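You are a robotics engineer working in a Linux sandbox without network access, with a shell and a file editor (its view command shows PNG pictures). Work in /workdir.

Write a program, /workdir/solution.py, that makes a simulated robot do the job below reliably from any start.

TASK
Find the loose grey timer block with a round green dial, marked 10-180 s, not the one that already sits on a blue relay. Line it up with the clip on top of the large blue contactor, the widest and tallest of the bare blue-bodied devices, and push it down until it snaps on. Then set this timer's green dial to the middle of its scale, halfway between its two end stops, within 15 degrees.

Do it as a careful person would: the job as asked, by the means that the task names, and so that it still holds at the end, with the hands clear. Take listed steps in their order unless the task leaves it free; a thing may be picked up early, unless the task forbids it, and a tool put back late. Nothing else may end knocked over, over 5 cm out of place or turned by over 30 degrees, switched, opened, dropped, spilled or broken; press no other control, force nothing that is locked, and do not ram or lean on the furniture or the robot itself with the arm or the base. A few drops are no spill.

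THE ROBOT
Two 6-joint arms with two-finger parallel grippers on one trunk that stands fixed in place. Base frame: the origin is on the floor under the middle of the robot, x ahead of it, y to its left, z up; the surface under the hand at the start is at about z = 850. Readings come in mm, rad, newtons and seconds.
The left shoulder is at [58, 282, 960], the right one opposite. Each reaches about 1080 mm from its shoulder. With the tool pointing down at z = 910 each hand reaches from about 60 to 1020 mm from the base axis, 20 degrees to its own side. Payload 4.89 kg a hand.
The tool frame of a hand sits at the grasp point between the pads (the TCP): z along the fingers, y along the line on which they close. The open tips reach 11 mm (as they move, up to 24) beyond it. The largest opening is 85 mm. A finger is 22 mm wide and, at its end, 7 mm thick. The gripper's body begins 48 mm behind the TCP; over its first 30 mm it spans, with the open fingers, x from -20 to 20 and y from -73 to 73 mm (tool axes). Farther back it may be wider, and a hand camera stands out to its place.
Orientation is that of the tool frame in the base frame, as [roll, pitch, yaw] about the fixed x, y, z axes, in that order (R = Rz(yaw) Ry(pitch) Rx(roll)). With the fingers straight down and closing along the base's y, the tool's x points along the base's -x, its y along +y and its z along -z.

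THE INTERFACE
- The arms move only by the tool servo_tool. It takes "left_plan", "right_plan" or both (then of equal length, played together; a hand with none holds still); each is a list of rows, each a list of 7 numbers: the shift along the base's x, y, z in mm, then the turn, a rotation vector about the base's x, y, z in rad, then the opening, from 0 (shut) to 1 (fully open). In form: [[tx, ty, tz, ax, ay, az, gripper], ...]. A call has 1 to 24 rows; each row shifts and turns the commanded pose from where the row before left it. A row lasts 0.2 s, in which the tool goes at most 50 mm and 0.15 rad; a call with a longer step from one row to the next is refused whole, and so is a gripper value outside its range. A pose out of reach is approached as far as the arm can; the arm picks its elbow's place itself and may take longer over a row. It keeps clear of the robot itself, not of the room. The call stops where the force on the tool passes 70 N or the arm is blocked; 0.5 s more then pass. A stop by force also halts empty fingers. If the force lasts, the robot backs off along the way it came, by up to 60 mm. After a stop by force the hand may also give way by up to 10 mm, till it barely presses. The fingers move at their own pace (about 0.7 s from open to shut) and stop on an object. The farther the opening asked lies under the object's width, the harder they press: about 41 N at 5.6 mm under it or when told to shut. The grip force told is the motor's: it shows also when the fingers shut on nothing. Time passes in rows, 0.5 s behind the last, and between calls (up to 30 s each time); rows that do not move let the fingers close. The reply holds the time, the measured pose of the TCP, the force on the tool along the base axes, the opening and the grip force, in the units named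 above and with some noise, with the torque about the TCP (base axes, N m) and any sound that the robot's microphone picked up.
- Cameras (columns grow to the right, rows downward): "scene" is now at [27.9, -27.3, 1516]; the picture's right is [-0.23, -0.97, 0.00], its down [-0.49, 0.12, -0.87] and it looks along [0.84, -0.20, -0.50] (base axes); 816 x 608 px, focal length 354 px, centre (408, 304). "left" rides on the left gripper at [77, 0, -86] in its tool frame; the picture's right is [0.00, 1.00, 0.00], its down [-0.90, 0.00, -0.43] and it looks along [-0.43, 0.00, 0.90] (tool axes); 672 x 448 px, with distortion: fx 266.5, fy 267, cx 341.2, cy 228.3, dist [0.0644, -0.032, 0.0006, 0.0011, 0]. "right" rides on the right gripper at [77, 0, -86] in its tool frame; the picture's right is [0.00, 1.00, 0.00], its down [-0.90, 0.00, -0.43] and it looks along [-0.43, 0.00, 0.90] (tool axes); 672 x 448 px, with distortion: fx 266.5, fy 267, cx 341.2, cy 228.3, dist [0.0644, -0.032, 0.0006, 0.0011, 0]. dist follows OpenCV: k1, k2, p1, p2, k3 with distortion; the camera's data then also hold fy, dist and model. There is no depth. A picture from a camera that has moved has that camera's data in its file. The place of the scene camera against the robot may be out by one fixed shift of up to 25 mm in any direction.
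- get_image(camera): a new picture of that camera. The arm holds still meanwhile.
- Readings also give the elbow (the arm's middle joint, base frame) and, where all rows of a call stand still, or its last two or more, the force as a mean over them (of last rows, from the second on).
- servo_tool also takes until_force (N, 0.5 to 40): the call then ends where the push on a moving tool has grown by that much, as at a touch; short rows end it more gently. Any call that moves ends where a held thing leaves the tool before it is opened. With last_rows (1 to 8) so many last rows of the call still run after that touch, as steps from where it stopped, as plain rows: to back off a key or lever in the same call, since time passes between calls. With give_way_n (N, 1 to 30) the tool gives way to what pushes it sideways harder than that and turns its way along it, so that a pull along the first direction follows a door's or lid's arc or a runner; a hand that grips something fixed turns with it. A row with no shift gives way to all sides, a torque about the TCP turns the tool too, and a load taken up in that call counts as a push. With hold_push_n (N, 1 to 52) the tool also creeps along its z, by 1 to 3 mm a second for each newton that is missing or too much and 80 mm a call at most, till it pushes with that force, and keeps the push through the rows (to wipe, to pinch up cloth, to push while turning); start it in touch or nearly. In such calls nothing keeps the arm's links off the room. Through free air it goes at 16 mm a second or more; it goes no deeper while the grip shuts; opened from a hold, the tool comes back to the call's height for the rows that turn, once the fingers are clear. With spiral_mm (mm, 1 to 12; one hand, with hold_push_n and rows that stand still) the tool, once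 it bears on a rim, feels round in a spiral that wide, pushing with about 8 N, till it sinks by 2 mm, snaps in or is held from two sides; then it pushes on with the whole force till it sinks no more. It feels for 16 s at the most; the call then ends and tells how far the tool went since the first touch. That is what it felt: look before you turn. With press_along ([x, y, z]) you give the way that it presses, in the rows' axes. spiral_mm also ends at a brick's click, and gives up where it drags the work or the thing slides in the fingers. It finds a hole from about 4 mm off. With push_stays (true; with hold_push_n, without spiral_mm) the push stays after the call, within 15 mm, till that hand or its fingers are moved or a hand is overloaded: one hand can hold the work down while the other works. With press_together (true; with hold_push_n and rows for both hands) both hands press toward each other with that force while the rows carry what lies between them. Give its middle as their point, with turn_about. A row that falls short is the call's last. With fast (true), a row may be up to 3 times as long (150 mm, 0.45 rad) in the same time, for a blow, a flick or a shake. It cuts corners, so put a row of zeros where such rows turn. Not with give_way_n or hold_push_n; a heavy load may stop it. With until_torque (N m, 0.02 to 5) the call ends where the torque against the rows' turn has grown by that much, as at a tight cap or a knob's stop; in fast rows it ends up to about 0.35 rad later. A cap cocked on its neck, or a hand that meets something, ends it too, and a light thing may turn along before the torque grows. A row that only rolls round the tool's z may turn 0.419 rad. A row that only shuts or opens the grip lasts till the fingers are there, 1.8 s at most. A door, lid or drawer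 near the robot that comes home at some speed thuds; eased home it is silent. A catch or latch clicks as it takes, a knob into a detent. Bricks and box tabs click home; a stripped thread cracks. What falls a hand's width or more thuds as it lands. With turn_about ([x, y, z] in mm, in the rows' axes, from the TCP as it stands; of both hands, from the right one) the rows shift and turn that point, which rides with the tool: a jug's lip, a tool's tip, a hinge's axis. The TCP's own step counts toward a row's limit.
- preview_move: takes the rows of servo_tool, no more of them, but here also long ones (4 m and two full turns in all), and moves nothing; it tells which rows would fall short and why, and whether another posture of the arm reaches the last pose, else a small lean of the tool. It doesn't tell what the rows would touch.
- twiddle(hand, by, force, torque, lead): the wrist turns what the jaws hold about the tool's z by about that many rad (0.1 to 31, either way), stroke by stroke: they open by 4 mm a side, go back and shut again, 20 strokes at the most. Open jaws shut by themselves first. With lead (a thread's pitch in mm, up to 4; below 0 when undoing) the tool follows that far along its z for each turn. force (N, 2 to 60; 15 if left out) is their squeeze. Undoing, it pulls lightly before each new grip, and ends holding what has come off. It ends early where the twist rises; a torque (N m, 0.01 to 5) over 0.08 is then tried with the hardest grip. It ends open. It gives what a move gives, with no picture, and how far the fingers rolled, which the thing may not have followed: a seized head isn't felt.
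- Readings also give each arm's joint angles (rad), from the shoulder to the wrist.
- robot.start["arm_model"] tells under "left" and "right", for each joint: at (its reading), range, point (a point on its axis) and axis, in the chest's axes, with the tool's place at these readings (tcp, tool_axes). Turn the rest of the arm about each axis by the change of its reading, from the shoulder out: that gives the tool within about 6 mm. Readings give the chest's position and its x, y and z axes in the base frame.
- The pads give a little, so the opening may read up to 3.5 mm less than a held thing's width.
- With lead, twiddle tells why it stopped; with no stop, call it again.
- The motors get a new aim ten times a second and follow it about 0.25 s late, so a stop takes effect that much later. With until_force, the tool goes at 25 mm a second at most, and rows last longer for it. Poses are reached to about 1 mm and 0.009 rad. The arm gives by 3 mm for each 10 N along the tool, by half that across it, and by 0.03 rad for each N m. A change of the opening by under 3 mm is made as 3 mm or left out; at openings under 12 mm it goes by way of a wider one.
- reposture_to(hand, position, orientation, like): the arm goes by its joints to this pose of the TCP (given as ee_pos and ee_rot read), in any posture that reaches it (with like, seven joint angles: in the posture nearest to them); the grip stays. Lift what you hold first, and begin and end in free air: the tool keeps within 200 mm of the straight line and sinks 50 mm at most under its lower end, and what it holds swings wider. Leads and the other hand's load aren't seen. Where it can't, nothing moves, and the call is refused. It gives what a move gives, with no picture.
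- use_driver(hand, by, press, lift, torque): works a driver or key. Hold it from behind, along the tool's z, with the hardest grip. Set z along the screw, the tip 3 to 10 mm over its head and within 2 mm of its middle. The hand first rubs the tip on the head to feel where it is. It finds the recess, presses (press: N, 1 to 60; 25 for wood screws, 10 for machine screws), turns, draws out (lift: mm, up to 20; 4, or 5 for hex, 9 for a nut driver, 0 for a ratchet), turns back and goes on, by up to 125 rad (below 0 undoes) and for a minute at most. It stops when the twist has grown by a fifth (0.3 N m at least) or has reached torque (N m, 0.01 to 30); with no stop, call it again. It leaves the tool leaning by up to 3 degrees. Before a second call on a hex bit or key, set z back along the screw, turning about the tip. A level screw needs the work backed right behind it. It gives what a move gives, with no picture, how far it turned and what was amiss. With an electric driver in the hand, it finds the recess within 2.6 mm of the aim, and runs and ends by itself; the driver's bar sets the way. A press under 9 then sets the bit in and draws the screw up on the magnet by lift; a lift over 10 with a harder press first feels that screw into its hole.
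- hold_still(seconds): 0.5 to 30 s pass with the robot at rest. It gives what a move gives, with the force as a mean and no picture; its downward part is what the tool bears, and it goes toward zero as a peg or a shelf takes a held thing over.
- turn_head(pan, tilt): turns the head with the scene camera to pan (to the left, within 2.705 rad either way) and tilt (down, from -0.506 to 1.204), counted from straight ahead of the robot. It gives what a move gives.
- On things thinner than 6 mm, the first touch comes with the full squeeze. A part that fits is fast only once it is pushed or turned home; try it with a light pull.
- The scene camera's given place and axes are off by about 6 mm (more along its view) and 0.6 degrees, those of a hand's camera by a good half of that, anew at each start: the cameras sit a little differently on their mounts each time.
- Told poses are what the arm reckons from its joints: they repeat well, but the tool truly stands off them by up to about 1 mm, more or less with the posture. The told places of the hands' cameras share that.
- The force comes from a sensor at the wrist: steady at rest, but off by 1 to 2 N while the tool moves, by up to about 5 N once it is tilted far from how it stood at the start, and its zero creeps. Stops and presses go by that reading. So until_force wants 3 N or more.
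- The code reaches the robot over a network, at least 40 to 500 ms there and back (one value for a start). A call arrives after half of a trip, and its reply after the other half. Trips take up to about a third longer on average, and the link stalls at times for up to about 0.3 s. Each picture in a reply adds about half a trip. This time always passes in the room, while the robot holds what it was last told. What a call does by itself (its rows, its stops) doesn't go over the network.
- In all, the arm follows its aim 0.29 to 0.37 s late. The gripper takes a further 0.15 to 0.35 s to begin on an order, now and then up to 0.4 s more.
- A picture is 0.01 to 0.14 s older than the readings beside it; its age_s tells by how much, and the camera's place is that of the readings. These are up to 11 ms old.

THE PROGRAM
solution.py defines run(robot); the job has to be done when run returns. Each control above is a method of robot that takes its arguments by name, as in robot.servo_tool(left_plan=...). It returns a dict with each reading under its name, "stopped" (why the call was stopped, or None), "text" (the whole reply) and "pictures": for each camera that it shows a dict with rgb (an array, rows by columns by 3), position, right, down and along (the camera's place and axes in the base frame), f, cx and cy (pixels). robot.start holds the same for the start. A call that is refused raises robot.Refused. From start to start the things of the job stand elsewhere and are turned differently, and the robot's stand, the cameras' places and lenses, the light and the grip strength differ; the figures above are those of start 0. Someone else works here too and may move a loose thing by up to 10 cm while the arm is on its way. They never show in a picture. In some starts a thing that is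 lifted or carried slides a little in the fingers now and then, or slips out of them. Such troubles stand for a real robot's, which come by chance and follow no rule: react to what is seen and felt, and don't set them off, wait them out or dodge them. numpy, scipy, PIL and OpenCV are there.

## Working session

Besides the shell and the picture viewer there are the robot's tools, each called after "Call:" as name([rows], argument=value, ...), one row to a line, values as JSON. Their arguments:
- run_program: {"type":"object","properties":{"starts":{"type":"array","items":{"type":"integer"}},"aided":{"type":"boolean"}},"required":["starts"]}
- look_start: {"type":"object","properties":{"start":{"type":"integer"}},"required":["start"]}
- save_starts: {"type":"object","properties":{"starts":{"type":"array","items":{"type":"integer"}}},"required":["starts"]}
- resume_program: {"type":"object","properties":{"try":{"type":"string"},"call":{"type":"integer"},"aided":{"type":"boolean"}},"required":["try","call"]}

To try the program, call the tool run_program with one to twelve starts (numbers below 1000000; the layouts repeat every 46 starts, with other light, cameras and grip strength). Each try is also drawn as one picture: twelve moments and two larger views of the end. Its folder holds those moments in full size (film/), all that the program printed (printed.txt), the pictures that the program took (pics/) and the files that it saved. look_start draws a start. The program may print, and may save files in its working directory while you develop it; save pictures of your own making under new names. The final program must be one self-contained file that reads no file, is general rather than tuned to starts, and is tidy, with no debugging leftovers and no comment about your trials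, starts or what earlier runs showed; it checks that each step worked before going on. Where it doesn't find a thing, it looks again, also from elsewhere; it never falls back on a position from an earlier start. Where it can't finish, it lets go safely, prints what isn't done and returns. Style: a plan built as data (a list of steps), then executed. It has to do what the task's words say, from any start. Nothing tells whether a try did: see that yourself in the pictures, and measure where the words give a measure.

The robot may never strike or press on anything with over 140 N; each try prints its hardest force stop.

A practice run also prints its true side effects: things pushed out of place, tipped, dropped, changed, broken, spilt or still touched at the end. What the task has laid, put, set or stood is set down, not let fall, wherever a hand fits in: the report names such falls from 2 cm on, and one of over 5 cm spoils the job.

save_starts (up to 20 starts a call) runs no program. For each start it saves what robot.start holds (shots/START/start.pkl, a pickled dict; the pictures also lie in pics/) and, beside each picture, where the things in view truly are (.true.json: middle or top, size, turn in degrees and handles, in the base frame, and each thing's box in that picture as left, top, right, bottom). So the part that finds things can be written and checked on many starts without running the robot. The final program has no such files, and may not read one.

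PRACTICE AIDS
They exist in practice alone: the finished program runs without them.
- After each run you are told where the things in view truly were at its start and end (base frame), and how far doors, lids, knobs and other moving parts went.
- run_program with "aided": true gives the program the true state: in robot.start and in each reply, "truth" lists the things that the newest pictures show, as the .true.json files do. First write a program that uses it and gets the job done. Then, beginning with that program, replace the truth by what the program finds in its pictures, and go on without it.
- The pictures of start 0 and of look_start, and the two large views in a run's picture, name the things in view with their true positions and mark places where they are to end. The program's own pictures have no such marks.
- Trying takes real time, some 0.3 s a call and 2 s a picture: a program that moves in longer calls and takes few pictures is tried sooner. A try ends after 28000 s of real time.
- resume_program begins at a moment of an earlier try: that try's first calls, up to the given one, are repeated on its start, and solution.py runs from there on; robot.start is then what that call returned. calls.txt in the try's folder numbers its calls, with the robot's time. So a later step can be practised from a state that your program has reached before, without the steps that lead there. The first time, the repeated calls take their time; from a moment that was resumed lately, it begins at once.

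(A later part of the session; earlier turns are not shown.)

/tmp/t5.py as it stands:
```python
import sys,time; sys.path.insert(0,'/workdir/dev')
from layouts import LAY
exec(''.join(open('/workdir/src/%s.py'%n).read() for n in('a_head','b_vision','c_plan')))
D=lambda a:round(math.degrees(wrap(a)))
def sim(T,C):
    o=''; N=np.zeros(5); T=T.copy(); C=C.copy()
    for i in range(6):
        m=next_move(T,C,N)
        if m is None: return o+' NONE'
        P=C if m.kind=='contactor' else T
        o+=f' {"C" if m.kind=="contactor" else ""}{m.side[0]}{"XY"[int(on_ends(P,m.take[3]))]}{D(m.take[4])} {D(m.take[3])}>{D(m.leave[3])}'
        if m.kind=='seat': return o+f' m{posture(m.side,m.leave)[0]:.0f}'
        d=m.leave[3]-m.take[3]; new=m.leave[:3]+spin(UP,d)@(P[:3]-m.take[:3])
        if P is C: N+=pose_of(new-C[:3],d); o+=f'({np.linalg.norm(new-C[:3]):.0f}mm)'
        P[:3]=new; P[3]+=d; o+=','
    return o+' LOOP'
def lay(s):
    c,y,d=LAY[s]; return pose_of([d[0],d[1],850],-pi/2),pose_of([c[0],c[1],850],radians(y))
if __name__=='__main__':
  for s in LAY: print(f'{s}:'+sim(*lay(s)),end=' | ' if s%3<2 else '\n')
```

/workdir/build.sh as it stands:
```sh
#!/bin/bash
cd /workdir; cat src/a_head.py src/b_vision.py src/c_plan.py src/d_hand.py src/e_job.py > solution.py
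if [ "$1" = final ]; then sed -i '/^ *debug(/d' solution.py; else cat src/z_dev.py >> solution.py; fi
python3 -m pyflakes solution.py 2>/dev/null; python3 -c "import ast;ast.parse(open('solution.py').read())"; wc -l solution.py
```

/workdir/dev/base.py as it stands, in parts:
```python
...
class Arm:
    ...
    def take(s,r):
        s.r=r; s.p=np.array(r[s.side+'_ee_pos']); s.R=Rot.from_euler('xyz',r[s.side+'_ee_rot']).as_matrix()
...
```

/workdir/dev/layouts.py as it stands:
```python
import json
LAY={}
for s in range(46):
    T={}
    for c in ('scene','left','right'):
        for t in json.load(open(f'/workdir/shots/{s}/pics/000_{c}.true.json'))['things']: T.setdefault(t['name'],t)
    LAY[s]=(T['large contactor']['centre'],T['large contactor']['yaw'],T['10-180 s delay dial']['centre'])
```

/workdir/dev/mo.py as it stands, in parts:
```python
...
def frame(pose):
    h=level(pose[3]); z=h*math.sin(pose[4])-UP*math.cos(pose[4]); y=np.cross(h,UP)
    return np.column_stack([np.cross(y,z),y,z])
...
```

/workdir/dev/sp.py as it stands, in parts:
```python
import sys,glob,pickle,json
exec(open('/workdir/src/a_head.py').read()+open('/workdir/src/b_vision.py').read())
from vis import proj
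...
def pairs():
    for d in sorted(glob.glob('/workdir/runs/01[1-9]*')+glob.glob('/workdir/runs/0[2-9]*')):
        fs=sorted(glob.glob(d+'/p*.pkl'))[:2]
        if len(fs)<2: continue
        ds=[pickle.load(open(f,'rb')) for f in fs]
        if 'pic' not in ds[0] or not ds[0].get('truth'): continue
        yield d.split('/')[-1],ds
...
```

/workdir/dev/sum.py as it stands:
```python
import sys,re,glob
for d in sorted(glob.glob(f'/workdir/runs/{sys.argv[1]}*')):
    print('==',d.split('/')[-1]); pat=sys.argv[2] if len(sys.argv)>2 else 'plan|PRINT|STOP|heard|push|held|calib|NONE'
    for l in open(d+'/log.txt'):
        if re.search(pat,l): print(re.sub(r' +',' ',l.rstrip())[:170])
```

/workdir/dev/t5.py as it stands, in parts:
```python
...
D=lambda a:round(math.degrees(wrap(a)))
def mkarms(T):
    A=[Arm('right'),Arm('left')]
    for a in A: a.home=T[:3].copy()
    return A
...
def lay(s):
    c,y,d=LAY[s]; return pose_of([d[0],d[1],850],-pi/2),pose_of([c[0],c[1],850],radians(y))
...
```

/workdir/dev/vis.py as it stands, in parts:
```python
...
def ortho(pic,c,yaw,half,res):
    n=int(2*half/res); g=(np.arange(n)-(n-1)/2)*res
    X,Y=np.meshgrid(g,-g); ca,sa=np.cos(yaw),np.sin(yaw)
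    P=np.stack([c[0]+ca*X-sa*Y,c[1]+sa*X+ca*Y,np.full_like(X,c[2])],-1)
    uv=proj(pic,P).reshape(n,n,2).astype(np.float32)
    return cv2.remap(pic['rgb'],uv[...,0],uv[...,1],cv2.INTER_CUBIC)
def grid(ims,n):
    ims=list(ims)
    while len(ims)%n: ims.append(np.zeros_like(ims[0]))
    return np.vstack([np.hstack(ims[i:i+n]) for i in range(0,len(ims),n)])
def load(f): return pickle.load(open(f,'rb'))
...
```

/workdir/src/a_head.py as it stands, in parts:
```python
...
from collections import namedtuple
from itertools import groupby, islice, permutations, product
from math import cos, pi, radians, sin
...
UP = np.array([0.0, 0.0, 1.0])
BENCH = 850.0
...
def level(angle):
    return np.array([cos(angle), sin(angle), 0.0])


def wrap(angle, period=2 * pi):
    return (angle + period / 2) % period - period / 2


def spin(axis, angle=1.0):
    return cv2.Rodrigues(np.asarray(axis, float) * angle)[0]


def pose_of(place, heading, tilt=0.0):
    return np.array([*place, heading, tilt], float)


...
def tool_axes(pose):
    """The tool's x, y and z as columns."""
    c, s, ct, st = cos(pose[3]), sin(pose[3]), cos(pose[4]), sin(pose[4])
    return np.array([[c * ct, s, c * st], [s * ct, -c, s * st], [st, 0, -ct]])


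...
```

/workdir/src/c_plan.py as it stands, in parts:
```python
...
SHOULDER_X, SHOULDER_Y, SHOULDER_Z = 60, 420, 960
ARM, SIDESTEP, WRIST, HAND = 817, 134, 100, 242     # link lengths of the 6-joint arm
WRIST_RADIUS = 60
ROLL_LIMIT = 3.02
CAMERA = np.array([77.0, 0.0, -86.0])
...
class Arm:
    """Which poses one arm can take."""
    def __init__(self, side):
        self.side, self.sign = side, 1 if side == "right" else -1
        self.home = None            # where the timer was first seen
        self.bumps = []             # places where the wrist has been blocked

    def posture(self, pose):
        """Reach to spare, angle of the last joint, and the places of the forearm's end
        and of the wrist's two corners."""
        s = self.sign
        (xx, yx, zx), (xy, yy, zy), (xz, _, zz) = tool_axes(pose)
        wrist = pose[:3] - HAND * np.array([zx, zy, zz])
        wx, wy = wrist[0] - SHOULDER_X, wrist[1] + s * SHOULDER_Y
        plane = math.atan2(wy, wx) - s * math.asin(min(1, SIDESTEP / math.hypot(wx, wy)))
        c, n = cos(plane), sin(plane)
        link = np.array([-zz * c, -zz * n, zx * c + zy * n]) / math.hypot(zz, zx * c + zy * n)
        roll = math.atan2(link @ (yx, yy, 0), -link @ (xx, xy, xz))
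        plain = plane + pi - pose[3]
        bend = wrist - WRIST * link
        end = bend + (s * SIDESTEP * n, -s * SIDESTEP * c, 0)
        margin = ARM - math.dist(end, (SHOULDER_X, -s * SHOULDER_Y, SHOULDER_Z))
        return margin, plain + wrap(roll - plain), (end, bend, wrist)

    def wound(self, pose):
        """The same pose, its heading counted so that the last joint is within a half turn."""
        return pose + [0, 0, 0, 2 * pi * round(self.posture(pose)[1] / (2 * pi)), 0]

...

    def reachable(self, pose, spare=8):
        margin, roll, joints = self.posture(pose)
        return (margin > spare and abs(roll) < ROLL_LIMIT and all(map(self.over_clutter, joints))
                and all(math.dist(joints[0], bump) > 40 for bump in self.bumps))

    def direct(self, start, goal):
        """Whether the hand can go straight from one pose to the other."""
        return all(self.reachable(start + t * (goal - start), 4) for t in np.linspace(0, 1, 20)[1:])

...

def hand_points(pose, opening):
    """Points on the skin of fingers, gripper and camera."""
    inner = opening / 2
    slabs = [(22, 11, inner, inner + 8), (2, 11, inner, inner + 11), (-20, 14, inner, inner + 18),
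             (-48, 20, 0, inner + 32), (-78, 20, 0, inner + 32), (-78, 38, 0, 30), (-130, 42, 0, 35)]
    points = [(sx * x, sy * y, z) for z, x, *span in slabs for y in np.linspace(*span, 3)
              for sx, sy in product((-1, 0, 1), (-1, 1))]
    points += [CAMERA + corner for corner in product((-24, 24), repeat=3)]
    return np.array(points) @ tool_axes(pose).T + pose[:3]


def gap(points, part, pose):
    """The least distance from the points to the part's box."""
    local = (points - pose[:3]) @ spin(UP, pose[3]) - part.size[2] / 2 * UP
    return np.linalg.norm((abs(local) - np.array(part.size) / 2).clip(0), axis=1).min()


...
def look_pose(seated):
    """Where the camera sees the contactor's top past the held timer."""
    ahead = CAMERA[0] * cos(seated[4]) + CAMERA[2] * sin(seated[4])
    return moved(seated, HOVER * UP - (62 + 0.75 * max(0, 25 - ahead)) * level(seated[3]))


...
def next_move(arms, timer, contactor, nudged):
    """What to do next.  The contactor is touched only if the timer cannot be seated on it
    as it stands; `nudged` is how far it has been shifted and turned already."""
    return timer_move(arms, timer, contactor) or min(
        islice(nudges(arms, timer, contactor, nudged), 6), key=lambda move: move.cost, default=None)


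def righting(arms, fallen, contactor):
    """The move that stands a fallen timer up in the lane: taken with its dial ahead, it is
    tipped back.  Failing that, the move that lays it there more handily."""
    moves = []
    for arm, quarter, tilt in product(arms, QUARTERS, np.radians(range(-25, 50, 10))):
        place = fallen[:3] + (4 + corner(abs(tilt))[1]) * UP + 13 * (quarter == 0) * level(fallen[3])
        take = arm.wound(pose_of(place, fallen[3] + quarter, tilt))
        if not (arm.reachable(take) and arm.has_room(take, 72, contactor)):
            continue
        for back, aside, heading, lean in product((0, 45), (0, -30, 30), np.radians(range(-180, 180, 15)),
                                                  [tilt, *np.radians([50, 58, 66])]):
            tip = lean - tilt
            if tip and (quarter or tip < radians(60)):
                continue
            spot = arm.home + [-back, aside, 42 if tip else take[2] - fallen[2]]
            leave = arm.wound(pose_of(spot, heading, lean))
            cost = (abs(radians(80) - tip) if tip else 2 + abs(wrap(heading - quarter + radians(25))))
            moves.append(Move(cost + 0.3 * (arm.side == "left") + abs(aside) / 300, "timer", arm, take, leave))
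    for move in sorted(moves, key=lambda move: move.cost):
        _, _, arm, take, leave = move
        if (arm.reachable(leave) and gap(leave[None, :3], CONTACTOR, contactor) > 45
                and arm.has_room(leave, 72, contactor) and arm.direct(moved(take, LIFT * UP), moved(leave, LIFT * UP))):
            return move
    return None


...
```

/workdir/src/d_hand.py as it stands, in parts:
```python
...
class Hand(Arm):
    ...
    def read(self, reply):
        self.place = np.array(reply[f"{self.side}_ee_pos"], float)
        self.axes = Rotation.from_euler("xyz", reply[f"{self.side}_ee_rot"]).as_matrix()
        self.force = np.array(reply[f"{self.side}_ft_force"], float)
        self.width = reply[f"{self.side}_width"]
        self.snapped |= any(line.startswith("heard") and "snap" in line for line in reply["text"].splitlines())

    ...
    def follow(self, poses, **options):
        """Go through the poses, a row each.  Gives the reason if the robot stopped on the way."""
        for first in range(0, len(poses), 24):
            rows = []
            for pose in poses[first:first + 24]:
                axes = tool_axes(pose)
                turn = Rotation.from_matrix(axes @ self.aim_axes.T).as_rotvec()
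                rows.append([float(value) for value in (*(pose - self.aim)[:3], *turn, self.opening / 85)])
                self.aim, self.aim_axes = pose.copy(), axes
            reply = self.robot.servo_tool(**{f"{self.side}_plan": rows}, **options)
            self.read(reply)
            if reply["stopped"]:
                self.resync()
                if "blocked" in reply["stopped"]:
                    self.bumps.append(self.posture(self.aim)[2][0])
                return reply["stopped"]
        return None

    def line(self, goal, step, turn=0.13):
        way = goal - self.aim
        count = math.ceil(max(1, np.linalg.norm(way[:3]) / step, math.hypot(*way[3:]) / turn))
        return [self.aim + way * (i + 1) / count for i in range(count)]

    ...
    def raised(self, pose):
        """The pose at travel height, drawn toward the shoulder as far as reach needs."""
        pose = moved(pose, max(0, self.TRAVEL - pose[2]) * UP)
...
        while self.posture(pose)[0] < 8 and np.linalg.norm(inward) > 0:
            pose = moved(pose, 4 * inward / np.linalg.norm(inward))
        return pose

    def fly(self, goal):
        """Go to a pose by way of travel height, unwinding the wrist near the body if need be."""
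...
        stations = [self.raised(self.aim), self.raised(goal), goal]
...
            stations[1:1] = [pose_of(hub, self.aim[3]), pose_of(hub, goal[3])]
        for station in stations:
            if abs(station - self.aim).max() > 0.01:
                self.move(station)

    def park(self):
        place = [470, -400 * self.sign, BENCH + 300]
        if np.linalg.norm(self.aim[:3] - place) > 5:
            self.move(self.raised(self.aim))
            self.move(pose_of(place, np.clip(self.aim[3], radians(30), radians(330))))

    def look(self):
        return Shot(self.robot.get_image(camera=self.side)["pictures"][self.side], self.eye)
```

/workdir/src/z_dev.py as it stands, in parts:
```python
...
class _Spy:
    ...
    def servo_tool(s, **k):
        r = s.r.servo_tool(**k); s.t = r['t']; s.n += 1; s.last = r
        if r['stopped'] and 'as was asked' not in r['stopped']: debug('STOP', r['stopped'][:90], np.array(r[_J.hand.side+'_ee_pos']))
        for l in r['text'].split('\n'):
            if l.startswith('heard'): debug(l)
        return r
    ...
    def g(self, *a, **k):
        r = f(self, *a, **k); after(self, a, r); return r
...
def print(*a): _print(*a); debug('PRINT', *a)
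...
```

Call:
run_program(starts=[10], aided=true)

```text
start 10: the program ran to its end; ended at 118 s after 71 calls; force stops 2, the hardest at 335 N; side effects: starter was pushed out of place; pressed on bench with the arm or base; picture: runs/016_start10/film.png
truly, at the start (base frame, mm): large contactor middle [1041.0, -77.0, 896.0], turned 151.0 degrees; 10-180 s delay dial middle [780.0, -70.0, 903.0], turned to -90.0 degrees (shut -135.0, open 135.0); level timer mode dial middle [699.0, 188.0, 915.0], turned to -0.0 degrees (shut -135.0, open 135.0); level timer range dial middle [712.0, 189.0, 915.0], turned to -0.0 degrees (shut -135.0, open 135.0); level timer time dial middle [725.0, 189.0, 917.0], turned to -0.0 degrees (shut -135.0, open 135.0); time relay middle [723.0, 142.0, 890.0], turned -90.0 degrees; time relay middle [724.0, 119.0, 890.0], turned -90.0 degrees; phase monitor middle [723.0, 163.0, 890.0], turned -90.0 degrees; current dial middle [769.0, 100.0, 926.0], turned to 0.0 degrees (shut -135.0, open 135.0); level timer middle [715.0, 186.0, 882.0], turned -88.0 degrees; starter stop button middle [769.0, 86.0, 922.0], slid to 4.0 (shut 0.0, open 4.0); starter start button middle [770.0, 70.0, 926.0], slid to 0.0 (shut 0.0, open 4.0); float switch lead middle [744.0, 215.0, 899.0]; push-button contact block middle [698.0, 71.0, 863.0], turned -87.0 degrees; float switch middle [710.0, 243.0, 871.0], turned -112.0 degrees; float middle [705.0, 246.0, 865.0], slid to 5.0 (shut 0.0, open 8.0)
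truly, at the end (base frame, mm): large contactor middle [1041.0, -77.0, 896.0], turned 151.0 degrees; 10-180 s delay dial middle [895.0, -31.0, 903.0], turned to -87.7 degrees (shut -135.0, open 135.0); pneumatic timer middle [895.0, -31.0, 875.0], turned -33.0 degrees; terminal screwdriver middle [765.0, -215.0, 865.0], turned -2.0 degrees; contact carrier middle [1040.0, -78.0, 938.0], slid to -0.0 (shut 0.0, open 4.0); power relay middle [975.0, 32.0, 863.0], turned -92.0 degrees; starter start button middle [770.0, 70.0, 926.0], slid to 0.0 (shut 0.0, open 4.0); latching relay middle [963.0, 84.0, 861.0], turned -87.0 degrees; motor starter middle [769.0, 84.0, 887.0], turned -89.0 degrees; starter stop button middle [769.0, 86.0, 922.0], slid to 4.0 (shut 0.0, open 4.0); dimmer module middle [1033.0, 39.0, 862.0], turned -94.0 degrees; current dial middle [769.0, 100.0, 926.0], turned to 0.0 degrees (shut -135.0, open 135.0); push-button contact block middle [698.0, 71.0, 863.0], turned -87.0 degrees; green box middle [760.0, -350.0, 888.0], turned -90.0 degrees; time relay middle [724.0, 119.0, 890.0], turned -90.0 degrees; sealed relay middle [1058.0, 89.0, 860.0], turned -75.0 degrees
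truly, parts that move: 10-180 s delay dial turns from -135 (shut) to 135 (open) degrees: -90 at the start, -90 to -87.7 on the way, -87.7 at the end; level timer mode dial turns from -135 (shut) to 135 (open) degrees: -0 at the start, -0 to -0 on the way, -0 at the end; level timer range dial turns from -135 (shut) to 135 (open) degrees: -0 at the start, -0 to -0 on the way, -0 at the end; level timer time dial turns from -135 (shut) to 135 (open) degrees: -0 at the start, -0 to -0 on the way, -0 at the end; current dial turns from -135 (shut) to 135 (open) degrees: 0 at the start, 0 to 0 on the way, 0 at the end; starter stop button slides from 0 (shut) to 4 (open) mm: 4 at the start, 4 to 4 on the way, 4 at the end; starter start button slides from 0 (shut) to 4 (open) mm: 0 at the start, 0 to 0 on the way, 0 at the end; float slides from 0 (shut) to 8 (open) mm: 5 at the start, 5 to 5 on the way, 5 at the end
Could not dev: stopped in row 2 (right hand): the force on the tool passed its limit at 335 N (the readings are from after the stop); the commanded pose is now the measured one.
Could not get clear: row 1 steps farther than a row can; nothing moved.
Not done: dev.
```

```bash
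cd /workdir && python3 dev/sum.py 016 . | tail -22 | cut -c1-190; tail -12 runs/016_start10/calls.txt | tr '\n' ';'
```

```text
== 016_start10
[10s c4] truth pneum [780, -70, 875] y-90 t0 large [1041, -77, 896] y151 t0 dial -90 catch -0
[37s c25] calib right 0.10 [ 3.3 -3.3 -4.4] [ 0. -0.5 0.1] 850.24
[42s c29] see timer [780. -70.4 850.2] y90.0 off 6.0
[47s c33] see contactor [1039.7 -78.3 850.2] y151.5 off 5.6
[58s c38] w 42.80
[73s c46] truth pneum [764, -70, 873] y-90 t72 large [1041, -77, 896] y151 t0 dial -90 catch -0
[74s c48] LYING 0 [767.8 -70. 850. ] 0.00 [0.9 0. 0.3]
[90s c59] righting ('right', array([780.8, -70. , 878.6]), array([360., -15.]), array([735. , -93.6, 892. ]), array([315., 66.]))
[102s c64] fallen grip 42.80
[113s c68] set down [ 0.1 -0.5 1.6]
[115s c69] STOP stopped in row 1 (right hand): the force on the tool passed its limit at 282 N (the readin [775.2 -94.6 872.4]
[118s c70] STOP stopped in row 2 (right hand): the force on the tool passed its limit at 335 N (the readin [ 829.1 -101.2 903.1]
[118s c70] PRINT Could not dev: stopped in row 2 (right hand): the force on the tool passed its limit at 335 N (the readings are from after the stop); the commanded pose 
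[118s c70] PRINT Could not get clear: row 1 steps farther than a row can; nothing moved.
[118s c70] PRINT Not done: dev.
59 89.9 s get_image;60 91.6 s servo_tool;61 94.3 s servo_tool;62 95.7 s servo_tool;63 99.7 s servo_tool;64 101.9 s servo_tool;65 104.7 s servo_tool;66 108.2 s servo_tool;67 110.4 s servo_tool;68 113.3 s servo_tool;69 115.2 s servo_tool;70 117.7 s servo_tool;
```

View /workdir/runs/016_start10/film.png

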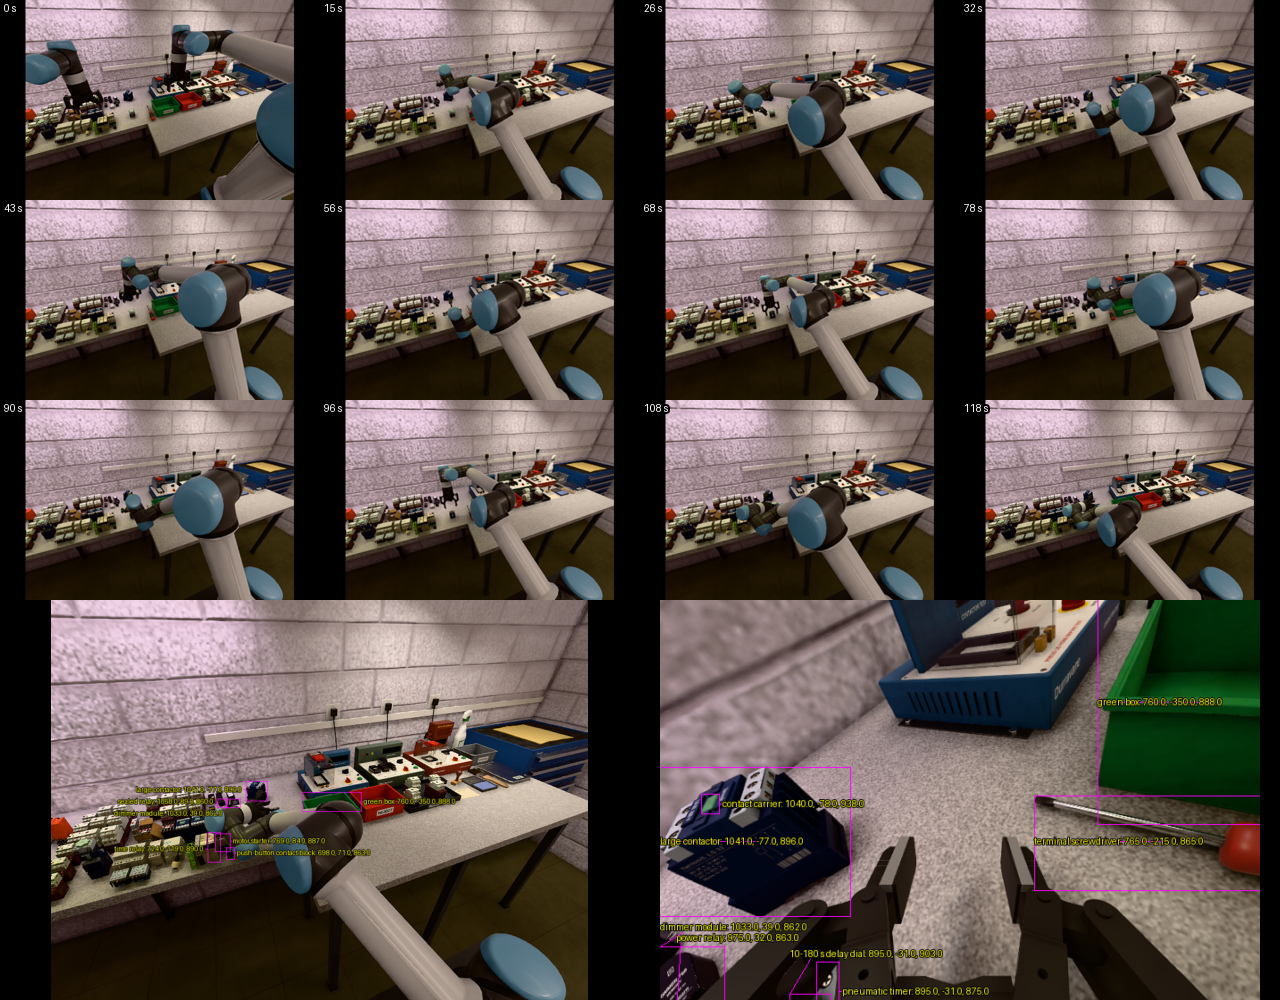

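```bash
cd /workdir && cp solution.py /tmp/lay_solution.py && cat > solution.py <<'E'
def run(robot):
    def show(r):
        print('|'.join(l[:170] for l in r['text'].split('\n') if l.startswith(('right_ee','right_j','right_elb','right_ft','right_w','stop','t:','heard')) or 'stop' in l or 'elbow' in l and not l.startswith('left')))
    show(robot.start)
    print(robot.preview_move(right_plan=[[0,0,0,0,0,0,0.85],[0,0,15,0,0,0,0.85]])['text'][:600])
    show(robot.servo_tool(right_plan=[[0,0,0,0,0,0,0]]))
    show(robot.servo_tool(right_plan=[[0,0,0,0,0,0,0.85]]))
E
cat runs/016_start10/printed.txt | head -3
```

```text
Could not dev: stopped in row 2 (right hand): the force on the tool passed its limit at 335 N (the readings are from after the stop); the commanded pose is now the measured one.
Could not get clear: row 1 steps farther than a row can; nothing moved.
Not done: dev.
```

Call:
resume_program(try="016_start10", call=68)

```text
start 10: the program ran to its end; ended at 117 s after 3 calls; force stops 1, the hardest at 262 N; side effects: air timer tipped; time relay was pushed out of place; pressed on bench with the arm or base; picture: runs/017_start10/film.png
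truly, at the start (base frame, mm): large contactor middle [1041.0, -77.0, 896.0], turned 151.0 degrees; 10-180 s delay dial middle [780.0, -70.0, 903.0], turned to -90.0 degrees (shut -135.0, open 135.0); level timer mode dial middle [699.0, 188.0, 915.0], turned to -0.0 degrees (shut -135.0, open 135.0); level timer range dial middle [712.0, 189.0, 915.0], turned to -0.0 degrees (shut -135.0, open 135.0); level timer time dial middle [725.0, 189.0, 917.0], turned to -0.0 degrees (shut -135.0, open 135.0); time relay middle [723.0, 142.0, 890.0], turned -90.0 degrees; time relay middle [724.0, 119.0, 890.0], turned -90.0 degrees; phase monitor middle [723.0, 163.0, 890.0], turned -90.0 degrees; current dial middle [769.0, 100.0, 926.0], turned to 0.0 degrees (shut -135.0, open 135.0); level timer middle [715.0, 186.0, 882.0], turned -88.0 degrees; starter stop button middle [769.0, 86.0, 922.0], slid to 4.0 (shut 0.0, open 4.0); starter start button middle [770.0, 70.0, 926.0], slid to 0.0 (shut 0.0, open 4.0); float switch lead middle [744.0, 215.0, 899.0]; push-button contact block middle [698.0, 71.0, 863.0], turned -87.0 degrees; float switch middle [710.0, 243.0, 871.0], turned -112.0 degrees; float middle [705.0, 246.0, 865.0], slid to 5.0 (shut 0.0, open 8.0)
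truly, at the end (base frame, mm): large contactor middle [1041.0, -77.0, 896.0], turned 151.0 degrees; 10-180 s delay dial middle [882.0, -146.0, 903.0], turned to -90.0 degrees (shut -135.0, open 135.0); pneumatic timer middle [882.0, -146.0, 875.0], turned -154.0 degrees; timer release catch middle [873.0, -127.0, 869.0], turned to -0.0 degrees (shut 0.0, open 16.0); terminal screwdriver middle [765.0, -215.0, 865.0], turned -2.0 degrees; power relay middle [975.0, 32.0, 863.0], turned -92.0 degrees; latching relay middle [963.0, 84.0, 861.0], turned -87.0 degrees; dimmer module middle [1033.0, 39.0, 862.0], turned -94.0 degrees; green box middle [760.0, -350.0, 888.0], turned -90.0 degrees; starter start button middle [811.0, 88.0, 926.0], slid to 0.0 (shut 0.0, open 4.0); motor starter middle [807.0, 102.0, 887.0], turned -74.0 degrees; starter stop button middle [806.0, 104.0, 922.0], slid to 4.0 (shut 0.0, open 4.0); current dial middle [802.0, 117.0, 926.0], turned to -0.0 degrees (shut -135.0, open 135.0); push-button contact block middle [698.0, 71.0, 863.0], turned -87.0 degrees; time relay middle [779.0, 133.0, 890.0], turned -79.0 degrees; sealed relay middle [1058.0, 89.0, 860.0], turned -75.0 degrees
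truly, parts that move: 10-180 s delay dial turns from -135 (shut) to 135 (open) degrees: -90 at the start, -90 to -90 on the way, -90 at the end; level timer mode dial turns from -135 (shut) to 135 (open) degrees: -0 at the start, -0 to -0 on the way, -0 at the end; level timer range dial turns from -135 (shut) to 135 (open) degrees: -0 at the start, -0 to -0 on the way, -0 at the end; level timer time dial turns from -135 (shut) to 135 (open) degrees: -0 at the start, -0 to -0 on the way, -0 at the end; current dial turns from -135 (shut) to 135 (open) degrees: 0 at the start, 0 to 0 on the way, -0 at the end; starter stop button slides from 0 (shut) to 4 (open) mm: 4 at the start, 4 to 4 on the way, 4 at the end; starter start button slides from 0 (shut) to 4 (open) mm: 0 at the start, 0 to 0 on the way, 0 at the end; float slides from 0 (shut) to 8 (open) mm: 5 at the start, 5 to 5 on the way, 5 at the end
t: 113.3|right_ee_pos: [735.2, -94.2, 893.8]|right_ee_rot: [-3.135, -1.152, -0.792]|right_ft_force: [-0.2, -2.2, 2.0]|right_ft_torque: [0.3, 0.06, 0.25]|right_width: 42.8|right_joint angles: [0.559, 0.894, 0.0, 1.471, 2.834, 2.669, -2.086]|right_elbow: [337.1, -238.8, 1225.9]|stopped in row 11 (right hand): the force on the tool changed by as much as was asked; the commanded pose now lies on the row's line, as far along as the tool got
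every row is in reach
t: 114.5|right_ee_pos: [735.2, -94.2, 893.8]|right_ee_rot: [-3.136, -1.152, -0.791]|right_ft_force: [-0.7, -2.2, 1.7]|right_ft_torque: [0.32, 0.06, 0.29]|right_width: 42.8|right_joint angles: [0.559, 0.894, 0.0, 1.471, 2.834, 2.669, -2.086]|right_elbow: [337.1, -238.8, 1225.9]
t: 116.7|right_ee_pos: [793.9, -104.5, 871.2]|right_ee_rot: [-2.911, -1.202, -1.15]|right_ft_force: [119.2, 55.2, 30.7]|right_ft_torque: [3.45, 5.77, -5.93]|right_width: 62.5|right_joint angles: [0.515, 1.058, 0.0, 1.211, 2.642, 2.751, -1.888]|right_elbow: [379.1, -230.8, 1169.0]|stops so far: 1, the hardest at 262 N|stopped in row 1 (right hand): the force on the tool passed its limit at 262 N (the readings are from after the stop); the commanded pose is now the measured one
```

```bash
cd /workdir/dev && cat > sc.py <<'E'
import sys,glob,pickle; sys.argv=['x']
from t5 import *
np.set_printoptions(precision=2,suppress=True,linewidth=150)
def sgap(a,pose,op=85):
    m,r,(end,bend,w)=a.posture(pose); sh=np.array([60,-a.sign*420,960.]); v=end-sh; L=min(np.linalg.norm(v),816.9); u=v/np.linalg.norm(v)
    al=(425**2-392**2+L*L)/(2*L); up=UP-u*u[2]; up/=np.linalg.norm(up); el=sh+al*u+math.sqrt(425**2-al*al)*up
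    P=hand_points(pose,op); d=(el-end)/392; t=((P-end)@d).clip(0,392); D=np.linalg.norm(P-end-t[:,None]*d,axis=1)
    A=w+np.linspace(0,242,12)[:,None]*tool_axes(pose)[:,2]; t=((A-end)@d).clip(0,392)
    return D.min(),np.linalg.norm(A-end-t[:,None]*d,axis=1).min()
if __name__=='__main__':
  a=Arm('right'); p=pose_of([735.2,-94.2,893.8],radians(-45),radians(66)); print('fail',sgap(a,p,43),sgap(a,p,72))
  R=[]
  for f in glob.glob('/workdir/runs/01[3-6]*/p*.pkl'):
    d=pickle.load(open(f,'rb'))['last']
    for s in('right','left'):
        ax=Rotation.from_euler('xyz',d[s+'_ee_rot']).as_matrix(); h=math.atan2(ax[0,1],-ax[1,1]); p=pose_of(d[s+'_ee_pos'],h,math.atan2(ax[:,2]@level(h),-ax[2,2]))
        R.append((*np.round(sgap(Arm(s),p,d[s+'_width'])),s,D(p[3]),D(p[4]),d[s+'_joint angles'][5],f[14:]))
  seen=set()
  for r in sorted(R):
    if r[2:5] not in seen and len(seen)<8: seen.add(r[2:5]); print([float(x) if not isinstance(x,str) else x for x in r])
  for s in LAY:
    T,C=lay(s); m=next_move(mkarms(T),T,C,np.zeros(5)); g=min(sgap(m.arm,p) for p in(m.take,m.leave,look_pose(m.leave) if m.kind=='seat' else m.leave))
    if g[0]<115: print(s,m.kind,m.arm.side,D(m.take[3]),D(m.leave[3]),D(m.take[4]),np.round(g))
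E
python3 sc.py
```

```text
fail (np.float64(77.8532403380062), np.float64(117.54046598771079)) (np.float64(66.53224819168517), np.float64(117.54046598771079))
[92.0, 149.0, 'right', -70.0, 35.0, 2.178, '015_start5/p094.pkl']
[98.0, 149.0, 'right', -60.0, 35.0, 2.182, '015_start45/p042.pkl']
[99.0, 133.0, 'right', -44.0, 55.0, 2.426, '013_start2/p083.pkl']
[103.0, 149.0, 'right', -50.0, 35.0, 2.173, '014_start15/p035.pkl']
[114.0, 145.0, 'right', -40.0, 45.0, 2.236, '013_start2/p068.pkl']
[114.0, 158.0, 'right', -60.0, 25.0, 2.005, '014_start0/p017.pkl']
[118.0, 158.0, 'right', -50.0, 25.0, 2.0, '015_start10/p017.pkl']
[120.0, 153.0, 'right', -19.0, 55.0, 2.098, '015_start10/p089.pkl']
17 contactor right -18 -28 55 [103. 144.]
29 seat right -90 -9 25 [ 97. 159.]
42 seat right 0 -34 50 [100. 141.]
```

```bash
cd /workdir && python3 - <<'E'
s=open('src/c_plan.py').read()
s=s.replace("ARM, SIDESTEP, WRIST, HAND = 817, 134, 100, 242     # link lengths of the 6-joint arm\nWRIST_RADIUS = 60\n",
"UPPER_ARM, FOREARM, SIDESTEP, WRIST, HAND = 425, 392, 134, 100, 242     # link lengths\nWRIST_RADIUS = 60\nSELF_GAP = 88       # nearer to the forearm's axis than this, the open hand may make the wrist flip over\n")
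s=s.replace('''        self.home = None ''','''        self.shoulder = np.array([SHOULDER_X, -self.sign * SHOULDER_Y, SHOULDER_Z])
        self.home = None ''')
s=s.replace("wx, wy = wrist[0] - SHOULDER_X, wrist[1] + s * SHOULDER_Y","wx, wy, _ = wrist - self.shoulder")
s=s.replace('''        margin = ARM - math.dist(end, (SHOULDER_X, -s * SHOULDER_Y, SHOULDER_Z))
        return margin, plain + wrap(roll - plain), (end, bend, wrist)
''','''        return UPPER_ARM + FOREARM - math.dist(end, self.shoulder), plain + wrap(roll - plain), (end, bend, wrist)
''')
s=s.replace('''    def reachable(self, pose, spare=8):
        margin, roll, joints = self.posture(pose)
        return (margin > spare and abs(roll) < ROLL_LIMIT and all(map(self.over_clutter, joints))
                and all(math.dist(joints[0], bump) > 40 for bump in self.bumps))
''','''    def self_gap(self, pose, end):
        """The least distance from the open hand to the axis of the forearm that ends at `end`."""
        span = math.dist(end, self.shoulder)
        back = (self.shoulder - end) / span
        rise = UP - back[2] * back
        along = min(1, (FOREARM ** 2 + span ** 2 - UPPER_ARM ** 2) / (2 * FOREARM * span))
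        axis = along * back + math.sqrt((1 - along ** 2) / (rise @ rise)) * rise
        points = hand_points(pose, 85) - end
        return np.linalg.norm(points - np.outer((points @ axis).clip(0), axis), axis=1).min()

    def reachable(self, pose, spare=8):
        margin, roll, joints = self.posture(pose)
        return (margin > spare and abs(roll) < ROLL_LIMIT and all(map(self.over_clutter, joints))
                and all(math.dist(joints[0], bump) > 40 for bump in self.bumps)
                and self.self_gap(pose, joints[0]) > SELF_GAP - 8 + min(spare, 8))
''')
i=s.index("def hand_points"); j=s.index("def gap(")
s=s[:i]+'''@lru_cache
def hand_shape(opening):
    """Points on the skin of fingers, gripper and camera, in the tool's frame."""
    inner = opening / 2
    slabs = [(22, 11, inner, inner + 8), (2, 11, inner, inner + 11), (-20, 14, inner, inner + 18),
             (-48, 20, 0, inner + 32), (-78, 20, 0, inner + 32), (-78, 38, 0, 30), (-130, 42, 0, 35)]
    points = [(sx * x, sy * y, z) for z, x, *span in slabs for y in np.linspace(*span, 3)
              for sx, sy in product((-1, 0, 1), (-1, 1))]
    return np.array(points + [CAMERA + corner for corner in product((-24, 24), repeat=3)])


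def hand_points(pose, opening):
    return hand_shape(opening) @ tool_axes(pose).T + pose[:3]


'''+s[j:]
s=s.replace('''            cost = (abs(radians(80) - tip) if tip else 2 + abs(wrap(heading - quarter + radians(25))))
''','''            cost = (abs(radians(78) - tip) + 0.3 * abs(heading) + 0.5 * lean if tip
                    else 3 + abs(wrap(heading - quarter + radians(25))))
''')
open('src/c_plan.py','w').write(s)
s=open('src/a_head.py').read()
s=s.replace("from itertools","from functools import lru_cache\nfrom itertools")
open('src/a_head.py','w').write(s)
s=open('src/d_hand.py').read()
s=s.replace('''        for first in range(0, len(poses), 24):
            rows = []
            for pose in poses[first:first + 24]:
                axes = tool_axes(pose)
                turn = Rotation.from_matrix(axes @ self.aim_axes.T).as_rotvec()
                rows.append([float(value) for value in (*(pose - self.aim)[:3], *turn, self.opening / 85)])
                self.aim, self.aim_axes = pose.copy(), axes
''','''        for first in range(0, len(poses), 24):
            rows = []
            for pose in poses[first:first + 24]:
                turn = Rotation.from_matrix(tool_axes(pose) @ self.aim_axes.T).as_rotvec()
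                turn /= max(1, np.linalg.norm(turn) / 0.145)
                rows.append([float(value) for value in (*(pose - self.aim)[:3], *turn, self.opening / 85)])
                self.aim, self.aim_axes = pose.copy(), spin(turn) @ self.aim_axes
''')
s=s.replace("inward = np.array([SHOULDER_X - pose[0], -self.sign * SHOULDER_Y - pose[1], 0])","inward = (self.shoulder - pose[:3]) * [1, 1, 0]")
open('src/d_hand.py','w').write(s)
E
cat > dev/fl.py <<'E'
import sys,random; sys.argv=['x']
from t5 import *
exec(open('/workdir/src/d_hand.py').read())
class H(Hand):
    def __init__(s,side): Arm.__init__(s,side); s.worst=[999,999,0,1]; s.home=np.array([830,-70,850.]); s.at=None
    def move(s,goal,**k):
        for p in s.line(goal,15,0.05):
            m,r,j=s.posture(p); w=s.worst; g=s.self_gap(p,j[0])
            if g<w[0]: s.at=p
            s.worst=[min(w[0],g),min(w[1],m),max(w[2],abs(r)),min(w[3],all(map(s.over_clutter,j)))]
        s.aim=goal
random.seed(1); R=[]
for k in range(600):
    h=H(random.choice(['right','left'])); P=[]
    while len(P)<2:
        p=h.wound(pose_of([random.uniform(690,1050),random.uniform(-200,100),random.uniform(930,1100)],random.uniform(-pi,pi),radians(random.uniform(-25,62))))
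        if h.reachable(p): P.append(p)
    h.aim=P[0]; h.fly(P[1]) if k%4 else h.park(); R.append((*h.worst,h.side,k%4>0,[D(x) for p in P for x in p[3:]]))
for i in range(4):
    for r in sorted(R,key=lambda r:r[i]*(-1 if i==2 else 1))[:3]: print(np.round(r[:4],2),*r[4:])
print('low',sum(r[3]==0 for r in R))
E
cd dev; python3 fl.py; time python3 t5.py > /tmp/plan2.txt; grep -o "[0-9]*:[^|]*\(NONE\|LOOP\|dNone\|C[rl]\)[^|]*" /tmp/plan2.txt; python3 /tmp/v.py ../runs/016_start10 2 p046 p051 p055 p059 || ls ../runs/016_start10
```

```text
[87.07  4.19  2.9   1.  ] right True [98, 8, -6, 40]
[88.36 56.39  2.43  1.  ] left True [21, 13, 24, 53]
[88.4  12.69  2.8   1.  ] right True [42, 20, -100, 31]
[87.07  4.19  2.9   1.  ] right True [98, 8, -6, 40]
[121.06   4.24   1.7    1.  ] right True [88, 19, -91, 13]
[173.5    4.35   1.02   1.  ] left True [-134, 49, -142, 6]
[139.88  34.89   3.32   1.  ] left True [-171, 8, -22, 61]
[146.43  52.27   3.24   1.  ] left True [-18, 34, -79, 18]
[146.44  26.79   3.21   1.  ] left True [-63, 20, -16, 10]
[135.14 174.01   2.9    1.  ] right False [-4, 53, 67, 59]
[112.03  96.63   2.63   1.  ] right True [-47, 39, 41, 25]
[96.48  7.26  2.01  1.  ] right True [-61, 27, 91, -1]
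low 0
5: ClX35 13>3(0mm), rX50 0>3 m134 d50
10: CrY55 -17>-17(41mm), rX15 0>-120, rX45 60>61 m29 d40 
17: CrY55 -18>-28(25mm), rY15 90>120, rX55 30>62 m27 d40
20: CrX35 -3>-13(0mm), rX25 0>-7 m39 d44
40: ClY55 -53>-63(25mm), rY15 90>120, rX35 30>27 m18 d32 
43: CrX55 -11>-1(0mm), rX55 0>-1 m23 d12 
44: ClX55 -70>-60(0mm), rY35 90>30 m59 d58
real	0m20.001s
user	0m20.129s
sys	0m0.044s
```

View /tmp/o.png

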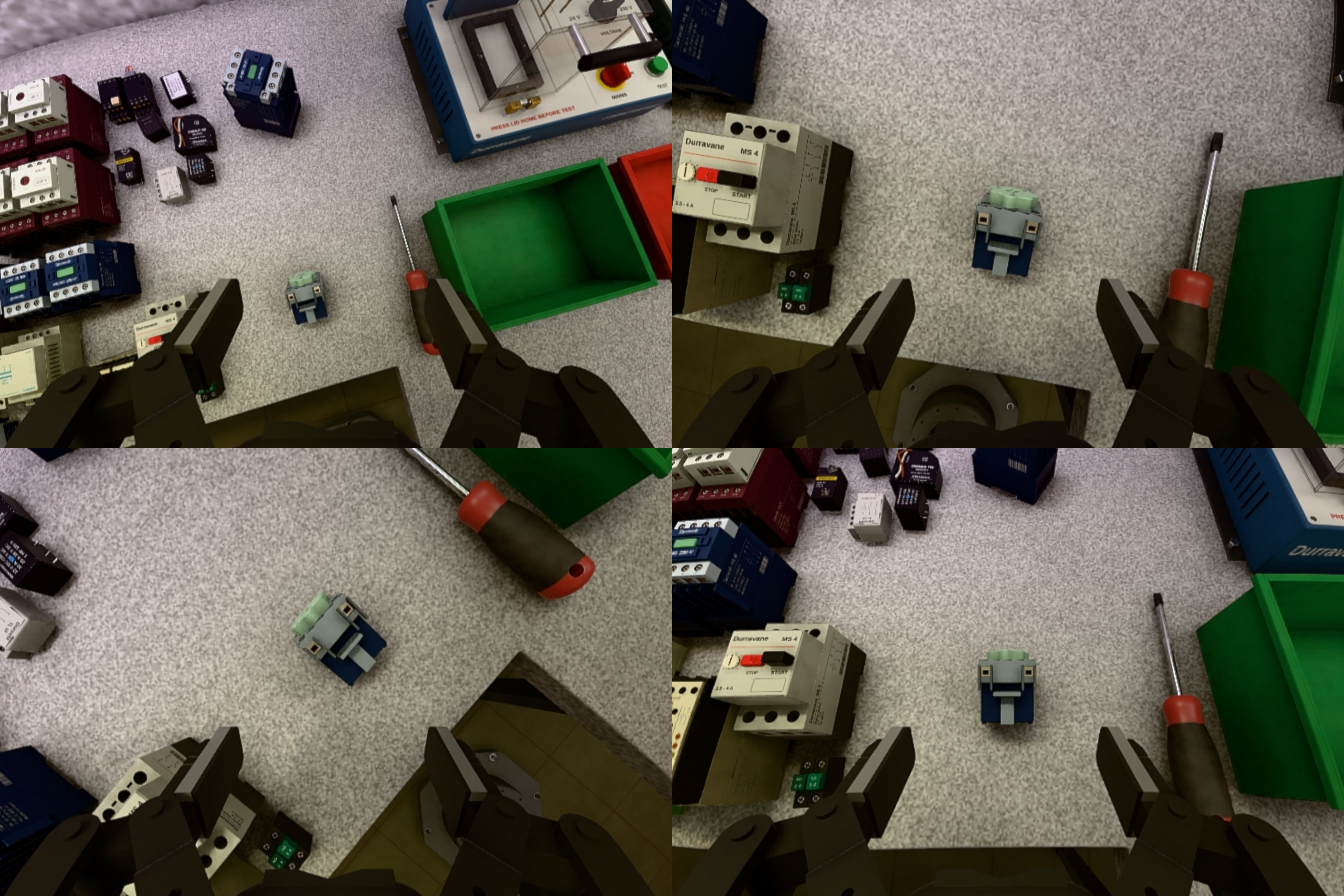

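```bash
cd /workdir && python3 - <<'E'
s=open('src/d_hand.py').read()
i=s.index("    def fly("); j=s.index("    def look(")
s=s[:i]+'''    def upright_at(self, place, heading):
        """Fingers straight down, as near to this heading as keeps the wrist well off its limit."""
        pose = pose_of(place, heading)
        roll = self.posture(pose)[1]
        return pose_of(place, heading + roll - np.clip(roll, -2.4, 2.4))

    def fly(self, goal):
        """Go to a pose by way of travel height, unwinding the wrist near the body if need be."""
        goal = self.wound(goal)
        stations = [self.raised(self.aim), self.raised(goal), goal]
        if not self.direct(*stations[:2]):
            hub = [680, -150 * self.sign, self.TRAVEL + 45]
            stations[1:1] = [self.upright_at(hub, pose[3]) for pose in (self.aim, goal)]
        for station in stations:
            if abs(station - self.aim).max() > 0.01:
                self.move(station)

    def park(self):
        place = [470, -400 * self.sign, BENCH + 300]
        if np.linalg.norm(self.aim[:3] - place) > 5:
            self.move(self.raised(self.aim))
            self.move(self.upright_at(place, self.aim[3]))

'''+s[j:]
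open('src/d_hand.py','w').write(s)
E
cd dev; python3 fl.py | sed -n '1p;4p;7,9p;13p'; cd ..; ./build.sh && cat dev/lay_dev.py >> solution.py
```

```text
[87.07  4.19  2.9   1.  ] right True [98, 8, -6, 40]
[87.07  4.19  2.9   1.  ] right True [98, 8, -6, 40]
[167.36 273.05   3.02   1.  ] right False [31, 61, 93, 20]
[88.66  9.52  3.02  1.  ] right True [14, 21, -90, 30]
[143.62 142.34   3.02   1.  ] right True [32, 57, 1, 40]
low 0
1260 solution.py
```

Call:
run_program(starts=[10], aided=true)

```text
start 10: the program ran to its end; ended at 460 s after 271 calls; force stops 0; side effects: air timer tipped; picture: runs/018_start10/film.png
truly, at the start (base frame, mm): large contactor middle [1041.0, -77.0, 896.0], turned 151.0 degrees; 10-180 s delay dial middle [780.0, -70.0, 903.0], turned to -90.0 degrees (shut -135.0, open 135.0); level timer mode dial middle [699.0, 188.0, 915.0], turned to -0.0 degrees (shut -135.0, open 135.0); level timer range dial middle [712.0, 189.0, 915.0], turned to -0.0 degrees (shut -135.0, open 135.0); level timer time dial middle [725.0, 189.0, 917.0], turned to -0.0 degrees (shut -135.0, open 135.0); time relay middle [723.0, 142.0, 890.0], turned -90.0 degrees; time relay middle [724.0, 119.0, 890.0], turned -90.0 degrees; phase monitor middle [723.0, 163.0, 890.0], turned -90.0 degrees; current dial middle [769.0, 100.0, 926.0], turned to 0.0 degrees (shut -135.0, open 135.0); level timer middle [715.0, 186.0, 882.0], turned -88.0 degrees; starter stop button middle [769.0, 86.0, 922.0], slid to 4.0 (shut 0.0, open 4.0); starter start button middle [770.0, 70.0, 926.0], slid to 0.0 (shut 0.0, open 4.0); float switch lead middle [744.0, 215.0, 899.0]; push-button contact block middle [698.0, 71.0, 863.0], turned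 -87.0 degrees; float switch middle [710.0, 243.0, 871.0], turned -112.0 degrees; float middle [705.0, 246.0, 865.0], slid to 5.0 (shut 0.0, open 8.0)
truly, at the end (base frame, mm): large contactor middle [1041.0, -77.0, 896.0], turned 151.0 degrees; timer release catch middle [778.0, -80.0, 888.0], turned to -0.0 degrees (shut 0.0, open 16.0); pneumatic timer middle [779.0, -59.0, 882.0], turned 175.0 degrees; starter start button middle [770.0, 70.0, 926.0], slid to 0.0 (shut 0.0, open 4.0); push-button contact block middle [698.0, 71.0, 863.0], turned -87.0 degrees; terminal screwdriver middle [765.0, -215.0, 865.0], turned -2.0 degrees; starter stop button middle [769.0, 86.0, 922.0], slid to 4.0 (shut 0.0, open 4.0); motor starter middle [769.0, 84.0, 887.0], turned -89.0 degrees; current dial middle [769.0, 100.0, 926.0], turned to 0.0 degrees (shut -135.0, open 135.0); time relay time dial middle [728.0, 124.0, 931.0], turned to 0.0 degrees (shut -135.0, open 135.0); time relay range dial middle [737.0, 124.0, 931.0], turned to 0.0 degrees (shut -135.0, open 135.0); time relay middle [724.0, 119.0, 890.0], turned -90.0 degrees; time relay time dial middle [728.0, 147.0, 931.0], turned to 0.0 degrees (shut -135.0, open 135.0); time relay middle [723.0, 142.0, 890.0], turned -90.0 degrees; time relay range dial middle [736.0, 147.0, 931.0], turned to 0.0 degrees (shut -135.0, open 135.0); phase monitor middle [723.0, 163.0, 890.0], turned -90.0 degrees
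truly, parts that move: 10-180 s delay dial turns from -135 (shut) to 135 (open) degrees: -90 at the start, -90 to -90 on the way, -90 at the end; level timer mode dial turns from -135 (shut) to 135 (open) degrees: -0 at the start, -0 to -0 on the way, -0 at the end; level timer range dial turns from -135 (shut) to 135 (open) degrees: -0 at the start, -0 to -0 on the way, -0 at the end; level timer time dial turns from -135 (shut) to 135 (open) degrees: -0 at the start, -0 to -0 on the way, -0 at the end; current dial turns from -135 (shut) to 135 (open) degrees: 0 at the start, 0 to 0 on the way, 0 at the end; starter stop button slides from 0 (shut) to 4 (open) mm: 4 at the start, 4 to 4 on the way, 4 at the end; starter start button slides from 0 (shut) to 4 (open) mm: 0 at the start, 0 to 0 on the way, 0 at the end; float slides from 0 (shut) to 8 (open) mm: 5 at the start, 5 to 5 on the way, 5 at the end
The timer is on the contactor and its dial is at mid-scale.
```

```bash
cd /workdir && python3 dev/sum.py 018 'LYING|righting|grip|set down|STOP|heard' | cut -c1-160; cat > dev/ly.py <<'E'
import glob,pickle,numpy as np,cv2,math
from vis import *
def lying_cases():
  for d in sorted(glob.glob('/workdir/runs/01[4589]*')+glob.glob('/workdir/runs/0[2-9]*')):
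    for f in sorted(glob.glob(d+'/p*.pkl')):
        x=load(f); T={t['name']:t for t in x.get('truth') or []}
        t=T.get('pneumatic timer')
        if t and t['tilt']>30:
            c=np.array(t['centre'],float); dl=T.get('10-180 s delay dial')
            yield f,x,c,(np.array(dl['centre'])-c)/28 if dl else None,t
if __name__=='__main__':
  ims=[]
  for f,x,c,d,t in lying_cases():
    if '018' not in f: continue
    yaw=math.atan2(d[1],d[0]) if d is not None and t['tilt']<120 else 0
    im=ortho(x['pic'],[*c[:2],850+42],yaw,45,0.4)[...,::-1].copy(); cv2.putText(im,f[-7:-4]+f" t{t['tilt']}",(2,12),0,0.45,(0,0,255),1); ims.append(im)
  cv2.imwrite('/tmp/o.png',grid(ims,5)); print(len(ims))
E
cd dev; python3 ly.py
```

```text
== 018_start10
[78s c48] LYING 0 [767.8 -69. 850. ] 0.00 [1. 0. 0.3]
[93s c59] righting ('right', array([780.8, -69. , 878.6]), array([360., -15.]), array([779.4, -63.6, 892. ]), array([360., 58.]))
[106s c64] fallen grip 43.20
[116s c68] set down [ 1.4 -0.2 0.5]
[187s c110] LYING 1 [779. -65.7 850. ] 3.95 [1. 0.1 0. ]
[202s c121] righting ('right', array([792. , -64.8, 878.6]), array([363.9, -15. ]), array([779.4, -63.6, 892. ]), array([360., 58.]))
[214s c126] fallen grip 50.00
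[225s c130] set down [-0.9 0.2 5.1]
[294s c172] LYING 2 [760.7 -63.9 850. ] 2.20 [0.9 0. 0.4]
[310s c183] righting ('right', array([773.7, -63.4, 878.6]), array([362.2, -15. ]), array([779.4, -63.6, 892. ]), array([360., 58.]))
[322s c188] fallen grip 43.20
[333s c192] set down [1.1 0.3 1.4]
[403s c234] LYING 3 [779. -64.3 850. ] -4.09 [ 1. -0.1 0. ]
[444s c260] LYING upside [779. -59. 850.] 0.00 [ 0. 0. -1.]
25
```

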